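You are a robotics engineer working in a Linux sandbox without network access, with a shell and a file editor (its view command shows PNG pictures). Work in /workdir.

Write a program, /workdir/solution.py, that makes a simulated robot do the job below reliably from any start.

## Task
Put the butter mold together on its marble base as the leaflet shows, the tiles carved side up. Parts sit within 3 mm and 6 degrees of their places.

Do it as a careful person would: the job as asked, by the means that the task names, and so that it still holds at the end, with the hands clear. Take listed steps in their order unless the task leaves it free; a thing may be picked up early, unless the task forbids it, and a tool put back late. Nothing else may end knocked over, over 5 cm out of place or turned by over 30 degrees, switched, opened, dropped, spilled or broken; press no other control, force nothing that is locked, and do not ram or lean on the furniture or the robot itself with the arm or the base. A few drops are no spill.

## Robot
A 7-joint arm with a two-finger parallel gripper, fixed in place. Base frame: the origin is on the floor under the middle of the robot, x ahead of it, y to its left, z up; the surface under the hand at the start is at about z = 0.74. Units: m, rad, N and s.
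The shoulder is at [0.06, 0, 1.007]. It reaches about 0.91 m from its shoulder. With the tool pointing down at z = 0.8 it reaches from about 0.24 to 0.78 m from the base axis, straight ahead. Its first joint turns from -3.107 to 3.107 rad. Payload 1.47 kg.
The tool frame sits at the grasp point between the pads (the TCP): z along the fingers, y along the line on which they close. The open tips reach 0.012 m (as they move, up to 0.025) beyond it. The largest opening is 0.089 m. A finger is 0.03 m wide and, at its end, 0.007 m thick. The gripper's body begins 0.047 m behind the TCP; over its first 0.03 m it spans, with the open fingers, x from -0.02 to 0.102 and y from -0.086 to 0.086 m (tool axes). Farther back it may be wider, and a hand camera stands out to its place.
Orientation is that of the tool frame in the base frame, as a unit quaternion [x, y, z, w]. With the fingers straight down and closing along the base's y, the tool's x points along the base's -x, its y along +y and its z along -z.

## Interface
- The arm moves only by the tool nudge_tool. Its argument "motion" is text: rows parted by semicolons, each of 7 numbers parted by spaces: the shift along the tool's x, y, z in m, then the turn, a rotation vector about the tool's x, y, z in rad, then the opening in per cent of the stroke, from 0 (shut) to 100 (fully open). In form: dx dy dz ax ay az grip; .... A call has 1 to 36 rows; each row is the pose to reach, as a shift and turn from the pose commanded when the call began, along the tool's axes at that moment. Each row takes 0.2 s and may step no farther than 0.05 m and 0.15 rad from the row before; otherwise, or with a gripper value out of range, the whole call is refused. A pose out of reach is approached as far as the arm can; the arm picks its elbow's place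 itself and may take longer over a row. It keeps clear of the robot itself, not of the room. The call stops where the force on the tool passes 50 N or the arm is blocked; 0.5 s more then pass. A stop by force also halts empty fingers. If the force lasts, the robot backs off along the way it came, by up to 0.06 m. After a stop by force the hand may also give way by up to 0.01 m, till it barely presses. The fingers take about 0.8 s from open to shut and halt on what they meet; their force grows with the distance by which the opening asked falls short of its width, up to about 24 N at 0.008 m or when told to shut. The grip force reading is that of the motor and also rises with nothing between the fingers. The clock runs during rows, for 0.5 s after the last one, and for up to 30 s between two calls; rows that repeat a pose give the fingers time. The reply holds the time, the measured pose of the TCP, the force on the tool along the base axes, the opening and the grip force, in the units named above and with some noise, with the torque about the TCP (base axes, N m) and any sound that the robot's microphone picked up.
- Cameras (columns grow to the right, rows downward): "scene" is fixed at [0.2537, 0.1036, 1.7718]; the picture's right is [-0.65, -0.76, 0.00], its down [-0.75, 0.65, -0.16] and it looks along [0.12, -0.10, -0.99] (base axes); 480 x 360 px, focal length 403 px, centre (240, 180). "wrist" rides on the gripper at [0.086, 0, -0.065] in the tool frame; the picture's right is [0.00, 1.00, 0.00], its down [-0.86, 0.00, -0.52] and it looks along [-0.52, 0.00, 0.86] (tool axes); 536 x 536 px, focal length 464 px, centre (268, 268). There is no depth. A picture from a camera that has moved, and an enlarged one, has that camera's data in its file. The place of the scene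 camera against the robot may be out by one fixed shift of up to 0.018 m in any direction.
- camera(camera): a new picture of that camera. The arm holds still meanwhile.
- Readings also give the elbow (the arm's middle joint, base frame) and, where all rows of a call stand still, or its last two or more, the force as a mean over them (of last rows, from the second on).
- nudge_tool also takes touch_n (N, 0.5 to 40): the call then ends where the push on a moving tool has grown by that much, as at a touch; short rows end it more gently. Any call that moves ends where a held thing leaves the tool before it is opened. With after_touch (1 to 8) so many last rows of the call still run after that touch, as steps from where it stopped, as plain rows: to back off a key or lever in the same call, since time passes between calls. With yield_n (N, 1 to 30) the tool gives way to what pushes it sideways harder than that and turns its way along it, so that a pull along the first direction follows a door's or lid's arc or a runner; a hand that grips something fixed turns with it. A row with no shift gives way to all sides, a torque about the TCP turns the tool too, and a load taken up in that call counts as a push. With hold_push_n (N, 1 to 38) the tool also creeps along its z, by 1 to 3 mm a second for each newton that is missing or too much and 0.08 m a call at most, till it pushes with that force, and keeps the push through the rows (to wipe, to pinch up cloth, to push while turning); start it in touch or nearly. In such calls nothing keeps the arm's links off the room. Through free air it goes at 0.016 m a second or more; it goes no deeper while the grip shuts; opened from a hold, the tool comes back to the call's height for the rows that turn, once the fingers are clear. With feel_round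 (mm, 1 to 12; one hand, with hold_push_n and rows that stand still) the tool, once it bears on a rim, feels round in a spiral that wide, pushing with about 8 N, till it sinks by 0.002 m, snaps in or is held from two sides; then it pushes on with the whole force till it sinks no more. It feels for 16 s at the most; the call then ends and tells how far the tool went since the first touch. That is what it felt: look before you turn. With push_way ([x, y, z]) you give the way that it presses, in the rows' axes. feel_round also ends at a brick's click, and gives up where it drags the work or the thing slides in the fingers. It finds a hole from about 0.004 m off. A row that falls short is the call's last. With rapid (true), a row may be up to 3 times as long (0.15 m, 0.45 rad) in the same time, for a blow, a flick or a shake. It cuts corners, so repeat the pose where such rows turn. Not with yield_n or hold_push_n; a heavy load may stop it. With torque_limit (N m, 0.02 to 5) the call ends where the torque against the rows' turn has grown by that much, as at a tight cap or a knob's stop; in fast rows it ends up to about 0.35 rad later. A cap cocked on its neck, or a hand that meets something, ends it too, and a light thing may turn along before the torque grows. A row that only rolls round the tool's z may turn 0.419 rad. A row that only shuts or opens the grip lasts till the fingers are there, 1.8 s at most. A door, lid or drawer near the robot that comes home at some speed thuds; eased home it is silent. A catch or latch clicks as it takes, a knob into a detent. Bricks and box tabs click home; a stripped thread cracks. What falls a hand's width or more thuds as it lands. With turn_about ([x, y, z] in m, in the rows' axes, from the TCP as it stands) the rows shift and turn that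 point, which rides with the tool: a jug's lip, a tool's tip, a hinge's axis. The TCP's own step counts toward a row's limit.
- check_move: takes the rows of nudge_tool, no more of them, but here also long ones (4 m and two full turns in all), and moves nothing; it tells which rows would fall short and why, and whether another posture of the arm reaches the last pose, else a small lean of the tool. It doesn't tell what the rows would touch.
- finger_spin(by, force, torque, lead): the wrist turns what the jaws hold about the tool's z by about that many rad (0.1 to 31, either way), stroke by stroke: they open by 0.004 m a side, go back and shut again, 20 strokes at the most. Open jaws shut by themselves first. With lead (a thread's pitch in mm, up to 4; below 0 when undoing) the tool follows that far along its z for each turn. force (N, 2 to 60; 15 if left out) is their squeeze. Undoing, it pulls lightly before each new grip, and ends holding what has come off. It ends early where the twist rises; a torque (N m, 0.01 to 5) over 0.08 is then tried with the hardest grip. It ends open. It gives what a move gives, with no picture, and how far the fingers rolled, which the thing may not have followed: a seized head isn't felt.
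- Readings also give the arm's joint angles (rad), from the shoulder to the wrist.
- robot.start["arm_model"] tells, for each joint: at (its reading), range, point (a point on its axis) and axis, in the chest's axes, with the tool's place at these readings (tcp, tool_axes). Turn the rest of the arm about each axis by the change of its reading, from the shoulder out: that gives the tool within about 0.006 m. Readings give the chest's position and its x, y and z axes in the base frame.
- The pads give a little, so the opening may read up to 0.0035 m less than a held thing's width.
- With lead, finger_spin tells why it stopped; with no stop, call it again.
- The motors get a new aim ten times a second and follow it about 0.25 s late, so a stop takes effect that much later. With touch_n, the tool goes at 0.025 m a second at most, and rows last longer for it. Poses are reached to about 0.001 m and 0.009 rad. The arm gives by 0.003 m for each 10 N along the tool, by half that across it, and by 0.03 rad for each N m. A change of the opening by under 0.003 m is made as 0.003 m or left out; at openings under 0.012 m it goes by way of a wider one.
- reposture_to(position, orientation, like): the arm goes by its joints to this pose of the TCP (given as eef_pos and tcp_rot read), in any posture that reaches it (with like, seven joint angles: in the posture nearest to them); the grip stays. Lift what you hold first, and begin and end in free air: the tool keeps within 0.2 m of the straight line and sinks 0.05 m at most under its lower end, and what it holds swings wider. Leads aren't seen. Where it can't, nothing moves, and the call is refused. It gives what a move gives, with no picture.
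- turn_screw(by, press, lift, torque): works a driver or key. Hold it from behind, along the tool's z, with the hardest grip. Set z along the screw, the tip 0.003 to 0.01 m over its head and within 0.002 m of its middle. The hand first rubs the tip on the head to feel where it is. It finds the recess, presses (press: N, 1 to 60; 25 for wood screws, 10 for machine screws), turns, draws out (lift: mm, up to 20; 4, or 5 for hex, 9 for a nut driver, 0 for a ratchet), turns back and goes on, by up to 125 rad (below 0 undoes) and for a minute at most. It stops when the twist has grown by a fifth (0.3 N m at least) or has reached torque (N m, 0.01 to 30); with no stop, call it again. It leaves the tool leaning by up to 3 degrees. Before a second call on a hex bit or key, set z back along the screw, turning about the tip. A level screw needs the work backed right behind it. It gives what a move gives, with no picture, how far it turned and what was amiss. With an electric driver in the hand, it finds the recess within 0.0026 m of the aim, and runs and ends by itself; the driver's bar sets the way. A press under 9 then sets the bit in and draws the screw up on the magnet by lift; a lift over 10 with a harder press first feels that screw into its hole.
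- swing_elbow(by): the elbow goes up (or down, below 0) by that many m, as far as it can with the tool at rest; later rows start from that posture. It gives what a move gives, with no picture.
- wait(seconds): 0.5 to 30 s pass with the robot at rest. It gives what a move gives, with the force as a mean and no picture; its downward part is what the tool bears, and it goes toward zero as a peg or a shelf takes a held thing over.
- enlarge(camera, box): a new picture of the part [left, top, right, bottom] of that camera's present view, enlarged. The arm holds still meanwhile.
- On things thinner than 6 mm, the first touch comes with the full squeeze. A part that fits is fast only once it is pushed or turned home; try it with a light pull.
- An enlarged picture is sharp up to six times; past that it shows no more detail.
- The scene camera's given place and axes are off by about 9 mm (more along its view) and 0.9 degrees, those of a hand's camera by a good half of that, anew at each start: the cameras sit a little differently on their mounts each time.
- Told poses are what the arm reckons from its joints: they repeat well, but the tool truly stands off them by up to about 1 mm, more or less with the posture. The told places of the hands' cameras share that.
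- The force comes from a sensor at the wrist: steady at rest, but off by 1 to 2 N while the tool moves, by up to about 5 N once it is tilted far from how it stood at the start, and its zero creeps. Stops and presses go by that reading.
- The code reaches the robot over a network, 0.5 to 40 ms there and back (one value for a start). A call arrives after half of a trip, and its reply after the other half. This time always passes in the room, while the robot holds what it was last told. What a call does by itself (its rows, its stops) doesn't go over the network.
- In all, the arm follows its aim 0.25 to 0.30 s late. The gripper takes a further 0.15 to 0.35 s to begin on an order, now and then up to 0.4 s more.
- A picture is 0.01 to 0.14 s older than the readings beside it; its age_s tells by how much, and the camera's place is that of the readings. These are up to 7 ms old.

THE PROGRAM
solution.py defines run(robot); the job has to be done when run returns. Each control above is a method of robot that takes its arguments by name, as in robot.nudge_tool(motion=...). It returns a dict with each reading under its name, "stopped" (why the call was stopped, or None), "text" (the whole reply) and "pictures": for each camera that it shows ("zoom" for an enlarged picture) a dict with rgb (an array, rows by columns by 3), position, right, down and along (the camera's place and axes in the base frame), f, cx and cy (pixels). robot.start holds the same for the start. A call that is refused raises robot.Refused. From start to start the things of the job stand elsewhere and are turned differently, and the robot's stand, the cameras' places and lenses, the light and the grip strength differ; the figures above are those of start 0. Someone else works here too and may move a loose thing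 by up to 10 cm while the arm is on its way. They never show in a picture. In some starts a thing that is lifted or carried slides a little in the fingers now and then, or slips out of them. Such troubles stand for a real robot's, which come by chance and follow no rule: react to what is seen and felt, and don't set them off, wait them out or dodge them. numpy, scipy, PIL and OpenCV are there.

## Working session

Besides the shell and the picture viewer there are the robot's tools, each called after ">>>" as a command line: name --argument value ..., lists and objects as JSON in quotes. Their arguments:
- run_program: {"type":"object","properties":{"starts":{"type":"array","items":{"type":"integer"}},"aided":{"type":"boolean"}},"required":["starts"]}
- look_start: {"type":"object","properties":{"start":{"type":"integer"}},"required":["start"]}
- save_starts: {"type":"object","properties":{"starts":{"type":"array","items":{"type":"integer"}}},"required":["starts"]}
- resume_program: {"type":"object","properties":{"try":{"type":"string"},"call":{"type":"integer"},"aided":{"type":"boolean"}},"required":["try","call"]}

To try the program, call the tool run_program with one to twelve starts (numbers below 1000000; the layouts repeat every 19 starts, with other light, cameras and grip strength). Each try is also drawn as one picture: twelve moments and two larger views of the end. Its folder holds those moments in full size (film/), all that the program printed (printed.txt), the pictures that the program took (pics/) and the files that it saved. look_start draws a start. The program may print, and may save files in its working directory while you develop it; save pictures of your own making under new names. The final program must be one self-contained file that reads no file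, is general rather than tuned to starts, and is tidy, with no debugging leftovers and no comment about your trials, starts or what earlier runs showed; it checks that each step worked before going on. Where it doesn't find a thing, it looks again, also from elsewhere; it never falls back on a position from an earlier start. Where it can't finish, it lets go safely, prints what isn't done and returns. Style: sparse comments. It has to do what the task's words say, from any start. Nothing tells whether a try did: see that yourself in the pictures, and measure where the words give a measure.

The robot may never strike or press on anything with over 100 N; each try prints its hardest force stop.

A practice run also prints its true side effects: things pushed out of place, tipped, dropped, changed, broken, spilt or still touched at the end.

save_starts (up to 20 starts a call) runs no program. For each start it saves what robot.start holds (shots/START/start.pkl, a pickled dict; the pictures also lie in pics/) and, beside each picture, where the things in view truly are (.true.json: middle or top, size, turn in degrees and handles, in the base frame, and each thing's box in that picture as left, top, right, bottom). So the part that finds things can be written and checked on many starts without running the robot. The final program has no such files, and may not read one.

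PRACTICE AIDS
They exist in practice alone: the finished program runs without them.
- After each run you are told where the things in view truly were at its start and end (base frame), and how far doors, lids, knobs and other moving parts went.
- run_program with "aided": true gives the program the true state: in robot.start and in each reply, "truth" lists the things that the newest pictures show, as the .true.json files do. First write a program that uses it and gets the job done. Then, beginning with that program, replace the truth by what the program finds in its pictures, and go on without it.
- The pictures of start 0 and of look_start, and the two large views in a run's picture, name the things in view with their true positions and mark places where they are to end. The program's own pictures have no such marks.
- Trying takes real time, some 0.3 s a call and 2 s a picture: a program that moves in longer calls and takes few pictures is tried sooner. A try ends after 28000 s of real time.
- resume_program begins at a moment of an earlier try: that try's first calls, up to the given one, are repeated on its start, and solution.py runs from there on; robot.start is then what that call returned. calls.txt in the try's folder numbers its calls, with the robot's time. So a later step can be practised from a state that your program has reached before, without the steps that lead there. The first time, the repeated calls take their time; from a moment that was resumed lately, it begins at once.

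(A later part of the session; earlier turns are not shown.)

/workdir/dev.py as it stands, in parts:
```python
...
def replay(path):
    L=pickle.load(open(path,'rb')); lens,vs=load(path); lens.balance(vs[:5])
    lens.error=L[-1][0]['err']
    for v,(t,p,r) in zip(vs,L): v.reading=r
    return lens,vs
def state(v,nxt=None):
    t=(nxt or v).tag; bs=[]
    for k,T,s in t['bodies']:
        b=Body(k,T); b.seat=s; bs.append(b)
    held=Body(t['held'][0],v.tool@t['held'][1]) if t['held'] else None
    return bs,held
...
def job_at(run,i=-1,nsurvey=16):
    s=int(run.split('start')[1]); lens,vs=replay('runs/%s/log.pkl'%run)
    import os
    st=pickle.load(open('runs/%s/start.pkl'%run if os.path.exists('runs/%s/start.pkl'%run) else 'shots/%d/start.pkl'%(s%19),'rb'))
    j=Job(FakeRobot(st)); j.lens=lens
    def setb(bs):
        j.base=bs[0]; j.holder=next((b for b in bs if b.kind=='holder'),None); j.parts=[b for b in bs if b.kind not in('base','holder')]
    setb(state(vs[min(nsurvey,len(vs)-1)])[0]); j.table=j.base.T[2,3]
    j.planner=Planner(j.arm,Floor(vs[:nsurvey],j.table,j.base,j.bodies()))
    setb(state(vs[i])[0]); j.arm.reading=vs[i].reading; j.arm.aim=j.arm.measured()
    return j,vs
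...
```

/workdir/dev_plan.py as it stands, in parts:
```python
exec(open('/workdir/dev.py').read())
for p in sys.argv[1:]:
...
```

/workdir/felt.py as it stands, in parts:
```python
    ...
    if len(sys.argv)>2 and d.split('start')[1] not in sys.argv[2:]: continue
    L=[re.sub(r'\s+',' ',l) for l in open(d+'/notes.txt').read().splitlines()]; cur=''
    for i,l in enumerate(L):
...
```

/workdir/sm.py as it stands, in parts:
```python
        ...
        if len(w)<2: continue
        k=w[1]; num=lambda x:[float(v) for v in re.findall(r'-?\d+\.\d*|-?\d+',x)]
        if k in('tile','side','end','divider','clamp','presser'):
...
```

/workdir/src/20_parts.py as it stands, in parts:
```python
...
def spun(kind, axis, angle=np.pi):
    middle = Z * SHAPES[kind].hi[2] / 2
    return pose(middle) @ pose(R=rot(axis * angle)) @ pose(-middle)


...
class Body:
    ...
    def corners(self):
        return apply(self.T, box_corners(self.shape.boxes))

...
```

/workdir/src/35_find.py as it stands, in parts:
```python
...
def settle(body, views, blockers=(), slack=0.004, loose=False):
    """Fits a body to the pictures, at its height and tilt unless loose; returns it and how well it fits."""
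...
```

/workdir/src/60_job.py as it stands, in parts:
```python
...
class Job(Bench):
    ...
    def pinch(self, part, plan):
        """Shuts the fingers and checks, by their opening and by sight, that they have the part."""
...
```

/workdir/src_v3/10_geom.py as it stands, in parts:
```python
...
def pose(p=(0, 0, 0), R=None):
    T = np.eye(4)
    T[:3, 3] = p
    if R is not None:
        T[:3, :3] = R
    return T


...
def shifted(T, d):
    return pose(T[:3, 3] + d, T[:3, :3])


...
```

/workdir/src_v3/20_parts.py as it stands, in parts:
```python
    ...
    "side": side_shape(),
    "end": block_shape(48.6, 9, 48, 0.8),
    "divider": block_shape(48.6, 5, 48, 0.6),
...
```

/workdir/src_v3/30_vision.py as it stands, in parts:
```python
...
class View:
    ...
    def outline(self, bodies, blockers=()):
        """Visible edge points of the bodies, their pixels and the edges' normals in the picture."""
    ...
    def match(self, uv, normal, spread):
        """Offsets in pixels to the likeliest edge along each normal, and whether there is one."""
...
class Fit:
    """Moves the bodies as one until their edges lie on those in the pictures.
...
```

```bash
cd /workdir && sed -i 's/block_shape(48.6, /block_shape(49.2, /' src/20_parts.py && cat > /tmp/a7.py <<'E'
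exec(open('/workdir/dev.py').read())
import re
def q2(b,V,others):
    out=[]
    for T in (b.T,b.T@spun(b.kind,Y,np.pi/2)):
        c=Body(b.kind,T); level=b.corners[...,2].min()
        c.T=shifted(c.T,Z*(level-c.corners[...,2].min()))
        tilt=np.abs(b.T[2,:3]).max()<0.995
        c,q=settle(c,V,others,0.003,loose=tilt); f=Fit([c],V,pose(c.centre),[1e-5]*6,others,None,())
        r=[]
        for v in V:
            P,uv,n=v.outline([c],others); off,ok=v.match(uv,n,1.0); r.append(np.exp(-(off/0.5)**2/2)*ok)
        out+= [q,np.concatenate(r).mean()]
    return out
for d in sorted(glob.glob('runs/019_start*')+glob.glob('runs/018_start4[038]')+['runs/020_start61']):
    L=open(d+'/notes.txt').read().splitlines(); lens,vs=replay(d+'/log.pkl'); row=[];odd=[]
    for n,l in enumerate(L):
        m=re.match(r'\[(\d+)\] (end|divider) \[.* (\S\S) \S\S w(\d+)',l)
        if not m: continue
        seen=next((x for x in L[n+1:n+5] if ' seen ' in x),None); pinch=next((x for x in L[n+1:n+7] if ' pinch ' in x),None)
        if not seen or not pinch: continue
        i=int(re.match(r'\[(\d+)',seen).group(1)); bs,_=state(vs[i+1])
        c=np.array([float(x) for x in re.findall(r'-?\d+\.\d*',l)[:3]])/1000
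        b=min((b for b in bs if b.kind==m.group(2)),key=lambda b:np.linalg.norm(b.centre-c)); o=q2(b,[vs[i]],[x for x in bs if x is not b])
        if m.group(3)=='+z' and abs(c[2]-0.769)<0.002: row.append('%+.2f/%+.2f'%(o[0]-o[2],o[1]-o[3]))
        else: odd.append('      [%d] %s %s w%s pinch %s: %.2f %+.2f/%+.2f'%(i,m.group(2),m.group(3),m.group(4),pinch.split()[2],o[0],o[0]-o[2],o[1]-o[3]))
    print(d[-11:],' '.join(row)); print('\n'.join(odd)) if odd else None
E
python3 /tmp/a7.py
```

```text
Traceback (most recent call last):
  File "/tmp/a7.py", line 24, in <module>
    b=min((b for b in bs if b.kind==m.group(2)),key=lambda b:np.linalg.norm(b.centre-c)); o=q2(b,[vs[i]],[x for x in bs if x is not b])
                                                                                            ~~^^^^^^^^^^^^^^^^^^^^^^^^^^^^^^^^^^^^^^^^^
  File "/tmp/a7.py", line 9, in q2
    c,q=settle(c,V,others,0.003,loose=tilt); f=Fit([c],V,pose(c.centre),[1e-5]*6,others,None,())
        ~~~~~~^^^^^^^^^^^^^^^^^^^^^^^^^^^^^
  File "/workdir/src/35_find.py", line 104, in settle
    [slack, slack, 0, 0, 0, min(slack / arm, 0.25)] if slack else None, (6.0, 4.0) * loose + (3.0, 2.0, 1.4, 1.2))
                                                                        ~~~~~~~~~~~^~~~~~~
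TypeError: can't multiply sequence by non-int of type 'numpy.bool'
```

```bash
cd /workdir && ls && wc -l src/*.py && cat mk.sh && cat src/10_geom.py src/20_parts.py
```

```text
dev.py
dev_bundle.py
dev_find.py
dev_last.sh
dev_lay.py
dev_meas.py
dev_montage.py
dev_plan.py
dev_tile.py
ed.py
felt.py
hooks.py
hooks_base.py
hooks_drop.py
mk.sh
pics
runs
shots
sm.py
solution.py
src
src_v1
src_v2
src_v3
start0
v
  171 src/10_geom.py
  178 src/20_parts.py
  235 src/30_vision.py
  324 src/35_find.py
  159 src/40_arm.py
  213 src/45_plan.py
  343 src/50_bench.py
  254 src/60_job.py
   38 src/expbase.py
 1915 total
cd /workdir; cat src/[1-9]*.py > solution.py; [ "$1" = final ] || cat hooks.py >> solution.py; [ -f hooks_$1.py ] && cat hooks_$1.py >> solution.py; python3 -c "import ast;ast.parse(open('solution.py').read())"; python3 -m pyflakes solution.py 2>/dev/null
"""Assembles the butter mold: model-based vision with the wrist camera, guarded insertions."""
from functools import lru_cache
from itertools import permutations, product

import cv2
import numpy as np
from scipy.ndimage import label
from scipy.optimize import least_squares
from scipy.spatial.transform import Rotation

MM = 0.001
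X, Y, Z = np.eye(3)


# ---------------------------------------------------------------- geometry

def wrap(a):
    return (a + np.pi) % (2 * np.pi) - np.pi


def rot(v):
    return cv2.Rodrigues(np.asarray(v, float))[0]


def rotvec(R):
    return Rotation.from_matrix(R).as_rotvec()


def nearest_rotation(M):
    U, _, V = np.linalg.svd(M)
    return U @ V


def pose(p=(0, 0, 0), R=None):
    T = np.eye(4)
    T[:3, 3] = p
    if R is not None:
        T[:3, :3] = R
    return T


def upright(x, y, z, yaw=0.0):
    return pose((x, y, z), rot(Z * yaw))


def inv(T):
    return pose(-T[:3, :3].T @ T[:3, 3], T[:3, :3].T)


def apply(T, points):
    return np.asarray(points) @ T[:3, :3].T + T[:3, 3]


def twist(v):
    return pose(v[:3], rot(v[3:6]))


def untwist(T):
    return np.r_[T[:3, 3], rotvec(T[:3, :3])]


def shifted(T, d):
    return pose(T[:3, 3] + d, T[:3, :3])


def unit(v):
    return v / np.maximum(np.linalg.norm(v, axis=-1, keepdims=True), 1e-12)


def heading(T):
    return np.arctan2(T[1, 0], T[0, 0])


def box_corners(boxes):
    return boxes[:, np.array([[i, j, k] for i in (0, 1) for j in (0, 1) for k in (0, 1)]), np.arange(3)]


class Shape:
    """A rigid body, given in mm, as solid boxes and as points along the edges that show in a picture."""

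    def __init__(self, step=1.7, least=1):
        self.step, self.least, self._rows, self._boxes, self._cores = step, least, [], [], []

    def edge(self, a, b, n1, n2, radius=0.0, kind=0, margin=0.8):
        a, b = np.array(a, float), np.array(b, float)
        length = np.linalg.norm(b - a)
        along = (b - a) / length
        count = max(self.least, int(length / self.step + 0.371))
        for s in margin + (length - 2 * margin) * (np.arange(count) + 0.5) / count:
            self._rows.append(np.r_[(a + s * along) * MM, along, n1, n2, radius * MM, kind])

    def solid(self, lo, hi, rounding=0.0):
        self._boxes.append(np.array([lo, hi], float) * MM)
        self._cores.append(np.array([np.add(lo, rounding), np.subtract(hi, rounding)]) * MM)

    def box(self, lo, hi, radius=0.0):
        self.solid(lo, hi, 0.3 * radius)
        ends = np.array([np.array(lo) + radius, np.array(hi) - radius], float)
        for k in range(3):
            i, j = (k + 1) % 3, (k + 2) % 3
            for si in (0, 1):
                for sj in (0, 1):
                    a, b = ends.copy()
                    a[i] = b[i] = ends[si, i]
                    a[j] = b[j] = ends[sj, j]
                    self.edge(a, b, np.eye(3)[i] * (2 * si - 1), np.eye(3)[j] * (2 * sj - 1), radius, int(radius > 0))

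    def prism(self, outline, z0, z1):
        """Edges of an upright prism whose outline runs anticlockwise."""
        pts = np.c_[outline, np.zeros(len(outline))]
        normals = [np.cross(unit(b - a), Z) for a, b in zip(pts, np.roll(pts, -1, 0))]
        for i, (a, b) in enumerate(zip(pts, np.roll(pts, -1, 0))):
            self.edge(a + z1 * Z, b + z1 * Z, normals[i], Z)
            self.edge(a + z0 * Z, b + z0 * Z, normals[i], -Z)
            if np.cross(normals[i - 1], normals[i])[2] > 0:
                self.edge(a + z0 * Z, a + z1 * Z, normals[i - 1], normals[i])

    def rim(self, outline, z, normal=Z):
        pts = np.c_[outline, np.full(len(outline), z)]
        for a, b in zip(pts, np.roll(pts, -1, 0)):
            self.edge(a, b, normal, normal)

    def hole(self, x, y, z, radius, normal=Z):
        for a in np.arange(16) * np.pi / 8:
            c, s = np.cos(a), np.sin(a)
            self._rows.append(np.r_[np.array([x + radius * c, y + radius * s, z]) * MM, -s, c, 0, normal, normal, 0, 0])

    def pin(self, x, y, z0, z1, radius):
        self.solid((x - 0.7 * radius, y - 0.7 * radius, z0), (x + 0.7 * radius, y + 0.7 * radius, z1))
        for side in (1, -1):
            self.edge((x, y, z0), (x, y, z1), X, X, side * radius, 2)

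    def done(self):
        rows = np.array(self._rows).reshape(-1, 14)
        self.points, self.along, self.n1, self.n2 = (rows[:, i:i + 3] for i in (0, 3, 6, 9))
        self.radius, self.kind = rows[:, 12], rows[:, 13]
        self.boxes, self.cores = np.array(self._boxes), np.array(self._cores)
        self.lo, self.hi = self.boxes[:, 0].min(0), self.boxes[:, 1].max(0)
        self.bulk = self.boxes[np.prod(self.boxes[:, 1] - self.boxes[:, 0], axis=1) > 1e-6]
        return self

    def inner_points(self, depth):
        """Points spread through the body, but for its pins, that deep under its surface."""
        rows = ([np.linspace(a + depth, b - depth, int((b - a) / 0.018) + 2) for a, b in zip(*box)] for box in self.bulk)
        return np.array([point for row in rows for point in product(*row)])

    def contour(self, eye):
        """Edge points and their directions as seen from a point in the body's own frame."""
        ray = unit(eye - self.points)
        f1, f2 = (ray * self.n1).sum(1), (ray * self.n2).sum(1)
        out = unit(np.cross(self.along, ray))
        out *= np.where((self.kind == 1) & ((out * (self.n1 + self.n2)).sum(1) < 0), -1, 1)[:, None]
        crease = (self.kind == 1) & (np.minimum(f1, f2) > 0.15) & (self.radius < 1.1 * MM)
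        out[crease] = unit(self.n1 + self.n2)[crease]
        keep = np.select([self.kind == 0, self.kind == 1], [np.maximum(f1, f2) > 0.05, crease | (f1 * f2 < 0)], True)
        keep &= np.abs((ray * self.along).sum(1)) < 0.97
        return (self.points + out * self.radius[:, None])[keep], self.along[keep]

    def hides(self, eye, points, grow=0.0):
        """Which of the points lie behind this body, all in the body's own frame."""
        d = points - eye
        d = np.where(np.abs(d) < 1e-9, 1e-9, d)[:, None]
        boxes = self.boxes if grow > 0 else self.cores
        t0, t1 = (boxes[:, 0] - grow - eye) / d, (boxes[:, 1] + grow - eye) / d
        near, far = np.minimum(t0, t1).max(2), np.maximum(t0, t1).min(2)
        return ((near < far) & (far > 0) & (near < 1 - 4 * max(grow, 0) / np.linalg.norm(d, axis=2))).any(1)


def rectangle(x, y, hx, hy):
    return [(x - hx, y - hy), (x + hx, y - hy), (x + hx, y + hy), (x - hx, y + hy)]


# ---------------------------------------------------------------- the kit (mm; origin under the middle)

SLAB_TOP, RECESS_DEPTH, PITCH, PIN_X, PIN_Y, END_X, WALL = 22.0, 3.0, 47.0, 89.0, 27.5, 72.5, 48.0


def base_shape():
    s = Shape(2.5)
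    s.solid((-120, -60, 0), (120, 60, SLAB_TOP - RECESS_DEPTH))
    s.rim(rectangle(0, 0, 120, 60), SLAB_TOP)
    for i in (-1, 0, 1):
        s.rim(rectangle(i * PITCH, 0, 21, 21), SLAB_TOP)
    for i in (-1, 1):
        s.solid((-120, min(21 * i, 60 * i), 0), (120, max(21 * i, 60 * i), SLAB_TOP))
        s.solid((min(68 * i, 120 * i), -60, 0), (max(68 * i, 120 * i), 60, SLAB_TOP))
        for j in (-1, 1):
            s.pin(i * PIN_X, j * PIN_Y, SLAB_TOP, SLAB_TOP + 11, 2.75)
            s.solid((i * PIN_X - 1.5, j * PIN_Y - 1.5, SLAB_TOP), (i * PIN_X + 1.5, j * PIN_Y + 1.5, SLAB_TOP + 14))
    return s.done()


def side_shape():
    """The grooves face -y."""
    s = Shape()
    grooves = [(-END_X, 4.95), (-PITCH / 2, 2.9), (PITCH / 2, 2.9), (END_X, 4.95)]
    outline = [(-99, -6.5)]
    for x, half in grooves:
        outline += [(x - half, -6.5), (x - half, -2.7), (x + half, -2.7), (x + half, -6.5)]
    s.prism(outline + [(99, -6.5), (99, 6.5), (-99, 6.5)], 0, WALL)
    s.solid((-99, -2.7, 0), (99, 6.5, WALL))
    cuts = [-99] + [x + k * half for x, half in grooves for k in (-1, 1)] + [99]
    for x0, x1 in zip(cuts[::2], cuts[1::2]):
        s.solid((x0, -6.5, 0), (x1, 6.5, WALL))
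    for i in (-1, 1):
        s.hole(i * PIN_X, 0, WALL, 3.15)
        s.hole(i * PIN_X, 0, 0, 3.15, -Z)
    return s.done()


def block_shape(x, y, z, radius):
    s = Shape(1.4, 14)
    s.box((-x / 2, -y / 2, 0), (x / 2, y / 2, z), radius)
    return s.done()


def clamp_shape():
    s = Shape(1.4, 12)
    s.box((-34, -6, 18), (34, 6, 30), 1.9)
    for i in (-1, 1):
        s.pin(i * PIN_Y, 0, 2, 18, 2.8)
        s.solid((i * PIN_Y - 1.5, -1.5, 0), (i * PIN_Y + 1.5, 1.5, 2))
    return s.done()


def presser_shape():
    s = Shape()
    for i in (-1, 0, 1):
        s.box((i * PITCH - 20.3, -20.3, 0), (i * PITCH + 20.3, 20.3, 40), 1.5)
    s.box((-70, -11, 40), (70, 11, 58), 4.0)
    return s.done()


def holder_shape():
    s = Shape(3.0)
    s.solid((-120, -40, 0), (120, 40, 5))
    cuts = [-120] + [x + k * half for x, half in ((-20, 3.25), (20, 3.25), (60, 5.3), (100, 5.3)) for k in (-1, 1)] + [120]
    for x0, x1 in zip(cuts[::2], cuts[1::2]):
        s.solid((x0, -40, 0), (x1, 40, 16))
        s.rim(rectangle((x0 + x1) / 2, 0, (x1 - x0) / 2, 40), 16)
    for x, y in product((-100, -60), (-PIN_Y, PIN_Y)):
        s.hole(x, y, 16, 3.9)
    return s.done()


SHAPES = {
    "base": base_shape(),
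    "holder": holder_shape(),
    "tile": block_shape(40.8, 40.8, 16, 1.0),
    "side": side_shape(),
    "end": block_shape(49.2, 9, 48, 0.8),
    "divider": block_shape(49.2, 5, 48, 0.6),
    "clamp": clamp_shape(),
    "presser": presser_shape(),
}


def spun(kind, axis, angle=np.pi):
    middle = Z * SHAPES[kind].hi[2] / 2
    return pose(middle) @ pose(R=rot(axis * angle)) @ pose(-middle)


SYMMETRIES = {
    "tile": [spun("tile", Z, k * np.pi / 2) for k in range(4)],
    "side": [np.eye(4), spun("side", Y)],
    "end": [np.eye(4)] + [spun("end", axis) for axis in (X, Y, Z)],
    "divider": [np.eye(4)] + [spun("divider", axis) for axis in (X, Y, Z)],
    "clamp": [np.eye(4), spun("clamp", Z)],
    "presser": [np.eye(4), spun("presser", Z)],
}

# The leaflet's steps: each kind's seats (x, y, z over the slab, turn) and how far a part slides in.
STEPS = {
    "tile": ([(i * PITCH, 0, -RECESS_DEPTH, 0) for i in (-1, 0, 1)], RECESS_DEPTH),
    "side": ([(0, PIN_Y, 0, 0), (0, -PIN_Y, 0, np.pi)], 14.0),
    "end": ([(i * END_X, 0, 0, np.pi / 2) for i in (-1, 1)], WALL),
    "divider": ([(i * PITCH / 2, 0, 0, np.pi / 2) for i in (-1, 1)], WALL),
    "clamp": ([(i * PIN_X, 0, WALL - 18, np.pi / 2) for i in (-1, 1)], 18.0),
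    "presser": ([(0, 0, 16 - RECESS_DEPTH, 0)], WALL - 16 + RECESS_DEPTH),
}


def seat_on_base(kind, index):
    x, y, z, turn = STEPS[kind][0][index]
    return upright(x * MM, y * MM, (z + SLAB_TOP) * MM, turn)


# Ways in which a part can lie, by the body axis that points up.
UP = {"+z": np.eye(3), "-z": rot(X * np.pi), "+y": rot(X * np.pi / 2), "-y": rot(-X * np.pi / 2),
      "+x": rot(-Y * np.pi / 2), "-x": rot(Y * np.pi / 2)}


def up_side(T):
    return max(UP, key=lambda up: UP[up][2] @ T[2, :3])


def lying(kind, up):
    """The pose of a part that lies on the level z = 0 with its middle over the origin."""
    corners = box_corners(SHAPES[kind].boxes).reshape(-1, 3) @ UP[up].T
    lo, hi = corners.min(0), corners.max(0)
    return pose((-(lo[0] + hi[0]) / 2, -(lo[1] + hi[1]) / 2, -lo[2]), UP[up])


def at_rest(body, level):
    """The nearest pose in which a body lies squarely on a level."""
    rest = lying(body.kind, up_side(body.T))
    turn = body.T[:3, :3] @ rest[:3, :3].T
    return upright(*body.centre[:2], level, np.arctan2(turn[1, 0] - turn[0, 1], turn[0, 0] + turn[1, 1])) @ rest


def tip_reach(opening):
    return np.interp(opening / MM, [0, 13, 30.7, 40.8, 48.8, 57.9, 70.7, 88.8],
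                     [24.5, 25.5, 25.3, 24.4, 23.2, 21.7, 18.6, 12.5]) * MM


def hand_shape(opening):
    """The gripper in the tool frame; its first six boxes are the fingers."""
    s, half, tip = Shape(), opening / MM / 2, tip_reach(opening) / MM
    for x, thick, z0, z1 in ((15, 7.5, tip - 17, tip), (16, 14, tip - 38, tip - 17), (16, 24, tip - 58, tip - 38)):
        s.solid((-x, half, z0), (x, half + thick, z1))
        s.solid((-x, -half - thick, z0), (x, -half, z1))
    span = np.interp(half, [10, 27.5, 44.5], [60, 74, 86])
    s.solid((-12, -span, -90), (12, span, tip - 58))
    s.solid((-26, -50, -85), (26, 50, -47))
    s.solid((-54, -54, -170), (46, 54, -85))
    s.solid((70, -18, -110), (114, 18, -62))
    s.solid((-42, -42, -300), (42, 42, -170))
    return s.done()


class Body:
    def __init__(self, kind, T, shape=None):
        self.kind, self.shape, self.T, self.seat = kind, shape or SHAPES[kind], T, None

    @property
    def centre(self):
        return apply(self.T, (self.shape.lo + self.shape.hi) / 2)

    @property
    def corners(self):
        return apply(self.T, box_corners(self.shape.boxes))

    def slices(self):
        """The corners of its boxes, those of a tilted body cut into steps."""
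        if np.abs(self.T[2, :3]).max() > 0.998:
            return self.corners
        cuts = [np.linspace(lo, hi, 5).T for lo, hi in self.shape.boxes]
        cells = [[c[range(3), i], c[range(3), np.add(i, 1)]] for c in cuts for i in product(range(4), repeat=3)]
        return apply(self.T, box_corners(np.array(cells)))
```

```bash
cd /workdir && cat src/30_vision.py
```

```text
# ---------------------------------------------------------------- pictures and edge fitting

def sample(image, uv):
    uv = np.asarray(uv, np.float32)
    flat = uv.reshape(1, -1, 2)
    parts = [cv2.remap(image, flat[:, i:i + 30000], None, cv2.INTER_LINEAR, borderMode=cv2.BORDER_REPLICATE)[0]
             for i in range(0, flat.shape[1], 30000)]
    return np.concatenate(parts or [np.zeros(0)]).reshape(uv.shape[:-1] + image.shape[2:])


def disc(radius):
    return cv2.getStructuringElement(cv2.MORPH_ELLIPSE, (2 * radius + 1,) * 2)


def edge_field(image):
    """Edge strength from 0 to 1, with twice the angle of the edge's normal as its phase."""
    gx, gy = (cv2.Sobel(image, cv2.CV_32F, i, 1 - i, scale=0.25) for i in (1, 0))
    field = (gx * gx - gy * gy).sum(2) + 2j * (gx * gy).sum(2)
    size = np.abs(field) + 1e-6
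    return (field / size * np.tanh(np.sqrt(size) / (image.mean(2) + 20) / 0.15)).astype(np.complex64)


def direction_bins(field, slack):
    """Edge strength in eight directions, widened by some pixels."""
    size = np.abs(field) + 1e-6
    layers = (size * np.maximum((field * np.exp(-0.25j * np.pi * k)).real / size, 0) ** 3 for k in range(8))
    return np.array([cv2.GaussianBlur(cv2.dilate(m.astype(np.float32), disc(slack)), (0, 0), 1.0) for m in layers])


def direction_of(normal):
    return np.round(np.arctan2(normal[:, 1], normal[:, 0]) * 8 / np.pi).astype(int) % 8


class Lens:
    """What is learnt about the wrist camera: its place on the tool, its error, the table's colour."""

    def __init__(self):
        self.mount, self.error, self.white = np.eye(4), np.eye(4), np.zeros(2)
        self._mounts = []

    def note(self, mount):
        self._mounts.append(mount)
        mean = np.mean(self._mounts, 0)
        self.mount = pose(mean[:3, 3], nearest_rotation(mean[:3, :3]))

    def balance(self, views):
        chroma = np.concatenate([v.chroma[::6, ::6].reshape(-1, 2) for v in views])
        light = np.concatenate([v.image[::6, ::6].max(2).ravel() for v in views])
        usable = light < 250
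        self.white = np.median(chroma[usable & (light > np.median(light[usable]))], 0)


class View:
    def __init__(self, picture, lens, opening):
        self.lens, self.f = lens, picture["f"]
        self.middle = np.array([picture["cx"], picture["cy"]]) - 0.5
        axes = np.stack([picture["right"], picture["down"], picture["along"]], 1)
        self.told = pose(picture["position"], nearest_rotation(axes))
        self.image = cv2.GaussianBlur(np.asarray(picture["rgb"], np.float32), (0, 0), 0.7)
        self.chroma = -np.diff(np.log(cv2.GaussianBlur(self.image, (0, 0), 0.7) + 3), axis=2)
        self.size = np.array(self.image.shape[1::-1])
        self.hand_shape = hand_shape(opening)
        self.hand_shape.boxes = self.hand_shape.boxes[:6]
        self._bins = {}

    @property
    def T(self):
        return self.told @ self.lens.error

    @property
    def tool(self):
        return self.told @ inv(self.lens.mount)

    @property
    def fingers(self):
        return Body("hand", self.tool, self.hand_shape)

    @property
    def wood(self):
        a, b = np.moveaxis(self.chroma - self.lens.white, 2, 0)
        return np.clip((np.minimum(a + b, 3 * a) - 0.2) / 0.2, 0, 1).astype(np.float32)

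    def project(self, points):
        P = apply(inv(self.T), points)
        return P[..., :2] / np.maximum(P[..., 2:], 1e-3) * self.f + self.middle

    def shows(self, points, blockers=(), border=4):
        uv, eye = self.project(points), self.T[:3, 3]
        seen = ((uv > border) & (uv < self.size - 1 - border)).all(1)
        for body, grow in [(b, 0.4 * MM) for b in blockers] + [(self.fingers, 1.5 * MM)]:
            back = inv(body.T)
            seen[seen] = ~body.shape.hides(apply(back, eye), apply(back, points[seen]), grow)
        return seen

    def mask(self, bodies):
        """1 where neither the fingers nor these bodies cover the picture."""
        free = np.ones(self.image.shape[:2], np.uint8)
        for body in list(bodies) + [self.fingers]:
            for corners in apply(body.T, box_corners(body.shape.boxes + [[-2 * MM], [2 * MM]])):
                uv = np.clip(self.project(corners), -4000, 4000)
                cv2.fillConvexPoly(free, cv2.convexHull(uv.astype(np.int32)), 0)
        return free

    def bins(self, slack):
        if slack not in self._bins:
            self._bins[slack] = direction_bins(edge_field(self.image), slack)
        return self._bins[slack]

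    def outline(self, bodies, blockers=()):
        """Visible edge points of the bodies, their pixels and the edges' normals in the picture."""
        points, along = [], []
        for body in bodies:
            eye = apply(inv(body.T), self.T[:3, 3])
            P, D = body.shape.contour(eye)
            keep = ~body.shape.hides(eye, P, -0.15 * MM)
            P, D = apply(body.T, P[keep]), D[keep] @ body.T[:3, :3].T
            keep = self.shows(P, [b for b in list(bodies) + list(blockers) if b is not body])
            points.append(P[keep])
            along.append(D[keep])
        points, along = np.concatenate(points), np.concatenate(along)
        uv = self.project(points)
        tangent = unit(self.project(points + 1e-4 * along) - uv)
        return points, uv, np.c_[-tangent[:, 1], tangent[:, 0]]

    def match(self, uv, normal, spread):
        """Offsets in pixels to the likeliest edge along each normal, and whether there is one."""
        steps = np.arange(-np.ceil(2 * spread + 1), np.ceil(2 * spread + 1) + 0.1, 0.5)
        line = uv[:, None] + normal[:, None] * steps[None, :, None]
        across = np.c_[-normal[:, 1], normal[:, 0]][:, None]
        profile = sum(sample(self.image, line + s * across) for s in (-1.5, 0, 1.5)) / 3
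        slope = np.linalg.norm(profile[:, 2:] - profile[:, :-2], axis=2)
        left, mid, right, steps = slope[:, :-2], slope[:, 1:-1], slope[:, 2:], steps[2:-2]
        contrast = mid / (profile[:, 2:-2].mean(2) + 20)
        peak = (mid >= right) & (mid > left) & (contrast > 0.035)
        merit = peak * np.minimum(contrast, 0.2) * np.exp(-(steps / spread) ** 2 / 2)
        best = np.arange(len(uv)), merit.argmax(1)
        a, b, c = left[best], mid[best], right[best]
        return steps[best[1]] + 0.25 * (a - c) / np.minimum(a - 2 * b + c, -1e-9), merit[best] > 0.003

    def jacobian(self, points, normal, frame):
        """How far the edge points move along their normals for a small twist in the frame."""
        P = apply(inv(self.T), points)
        g = np.c_[normal, -(normal * P[:, :2]).sum(1) / P[:, 2]] * self.f / P[:, 2:]
        g = g @ self.T[:3, :3].T @ frame[:3, :3]
        return np.c_[g, np.cross(apply(inv(frame), points), g)]


def moved(bodies, D):
    return [Body(b.kind, D @ b.T, b.shape) for b in bodies]


def search(bodies, views, frame, reach, blockers=(), slack=2):
    """The twist in the frame, on a grid within reach, that best lays the bodies' edges on the pictures'."""
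    sets = []
    for view in views:
        points, _, normal = view.outline(bodies, blockers)
        if len(points) >= 10:
            pick = np.linspace(0, len(points) - 1, min(len(points), 160)).astype(int)
            sets.append((view, points[pick], normal[pick]))
    if not sets:
        return np.eye(4)
    rate = np.max([np.percentile(np.abs(v.jacobian(P, n, frame)), 85, axis=0) for v, P, n in sets], 0)
    counts = np.ceil(np.array(reach) * rate / (slack + 1.5)).astype(int)
    while np.prod(2 * counts + 1.0) > 25000:
        counts[counts.argmax()] -= 1
    grid = np.stack(np.meshgrid(*[np.linspace(-r, r, 2 * c + 1) if c else [0.0] for r, c in zip(reach, counts)]), -1)
    grid = grid.reshape(-1, 6)
    turns = Rotation.from_rotvec(grid[:, 3:]).as_matrix().astype(np.float32)
    score = np.zeros(len(grid))
    for view, points, normal in sets:
        C = (inv(view.T) @ frame).astype(np.float32)
        P = apply(inv(frame), points).astype(np.float32) @ (C[:3, :3] @ turns).transpose(0, 2, 1)
        P += apply(C, grid[:, :3]).astype(np.float32)[:, None]
        uv = np.clip(P[..., :2] / P[..., 2:] * view.f + view.middle + 0.5, 0, view.size - 1).astype(int)
        score += view.bins(slack)[direction_of(normal), uv[..., 1], uv[..., 0]].sum(1)
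    score *= 1 - 0.04 * np.linalg.norm(grid / np.maximum(reach, 1e-9), axis=1)
    return frame @ twist(grid[score.argmax()]) @ inv(frame)


class Fit:
    """Moves the bodies as one until their edges lie on those in the pictures.

    sigma is the uncertainty of their pose as a twist in the frame; D is the move found, support the share of
    their visible edge points that then lie on an edge, count the number of those points; cross_support counts
    only the edges that run across the picture.
    """

    def __init__(self, bodies, views, frame, sigma, blockers=(), reach=None, spreads=(3.0, 2.0, 1.4, 1.2)):
        D = np.eye(4) if reach is None else search(bodies, views, frame, reach, blockers)
        prior = np.diag(1 / np.square(sigma))
        for spread in spreads + (None,):
            H, b, hits = np.zeros((6, 6)), np.zeros(6), [np.zeros((0, 2), bool)]
            for view in views:
                points, uv, normal = view.outline(moved(bodies, D), blockers)
                if len(points) < 10:
                    continue
                offset, found = view.match(uv, normal, spread or 1.0)
                hits.append(np.c_[found & (np.abs(offset) < 0.9), np.abs(normal[:, 1]) > 0.9])
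                J = view.jacobian(points, normal, frame)
                weight = found / (1 + (offset / (0.35 * (spread or 1.0))) ** 2) * min(1, 300 / len(points)) / 2
                H += J.T @ (J * weight[:, None])
                b += J.T @ (weight * np.where(found, offset, 0))
            if spread:
                step = np.linalg.solve(H + prior, b - prior @ untwist(inv(frame) @ D @ frame))
                D = frame @ twist(step) @ inv(frame) @ D
        hits, across = np.concatenate(hits).T
        self.D, self.information, self.count = D, H, len(hits)
        self.support, self.cross_support = hits.sum() / max(len(hits), 1), hits[across].sum() / (across.sum() + 4)
        self.twist = untwist(inv(frame) @ D @ frame)


def calibrate(lens, base, views):
    """Solves for the camera's error and the base's pose from pictures of the base."""
    for reach in ([0.012, 0.012, 0, 0, 0, 0.03], None):
        seen = []
        for view in views:
            frame = shifted(base.T, Z * SLAB_TOP * MM)
            fit = Fit([base], [view], frame, [0.02, 0.02, 0.01, 0.03, 0.03, 0.05], reach=reach)
            if fit.support > 0.45 and fit.count > 200:
                cover = np.linalg.inv(fit.information + np.eye(6)) + np.diag([0.3 * MM] * 3 + [0.0012] * 3) ** 2
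                seen.append((view, inv(view.T) @ fit.D @ frame, np.linalg.cholesky(np.linalg.inv(cover)).T))
        if len(seen) < 4:
            return False

        def misfit(x):
            rows = [W @ untwist(inv(frame @ twist(x[6:])) @ v.told @ twist(x[:6]) @ T) for v, T, W in seen]
            level = (frame @ twist(x[6:]))[2, :2] / 0.002
            return np.r_[np.concatenate(rows), x[:3] / 0.006, x[3:6] / 0.012, level]

        x = least_squares(misfit, np.r_[untwist(lens.error), np.zeros(6)], loss="soft_l1", x_scale=MM).x
        lens.error, top = twist(x[:6]), frame @ twist(x[6:])
        base.T = upright(*top[:3, 3] - Z * SLAB_TOP * MM, heading(top))
    return True
```

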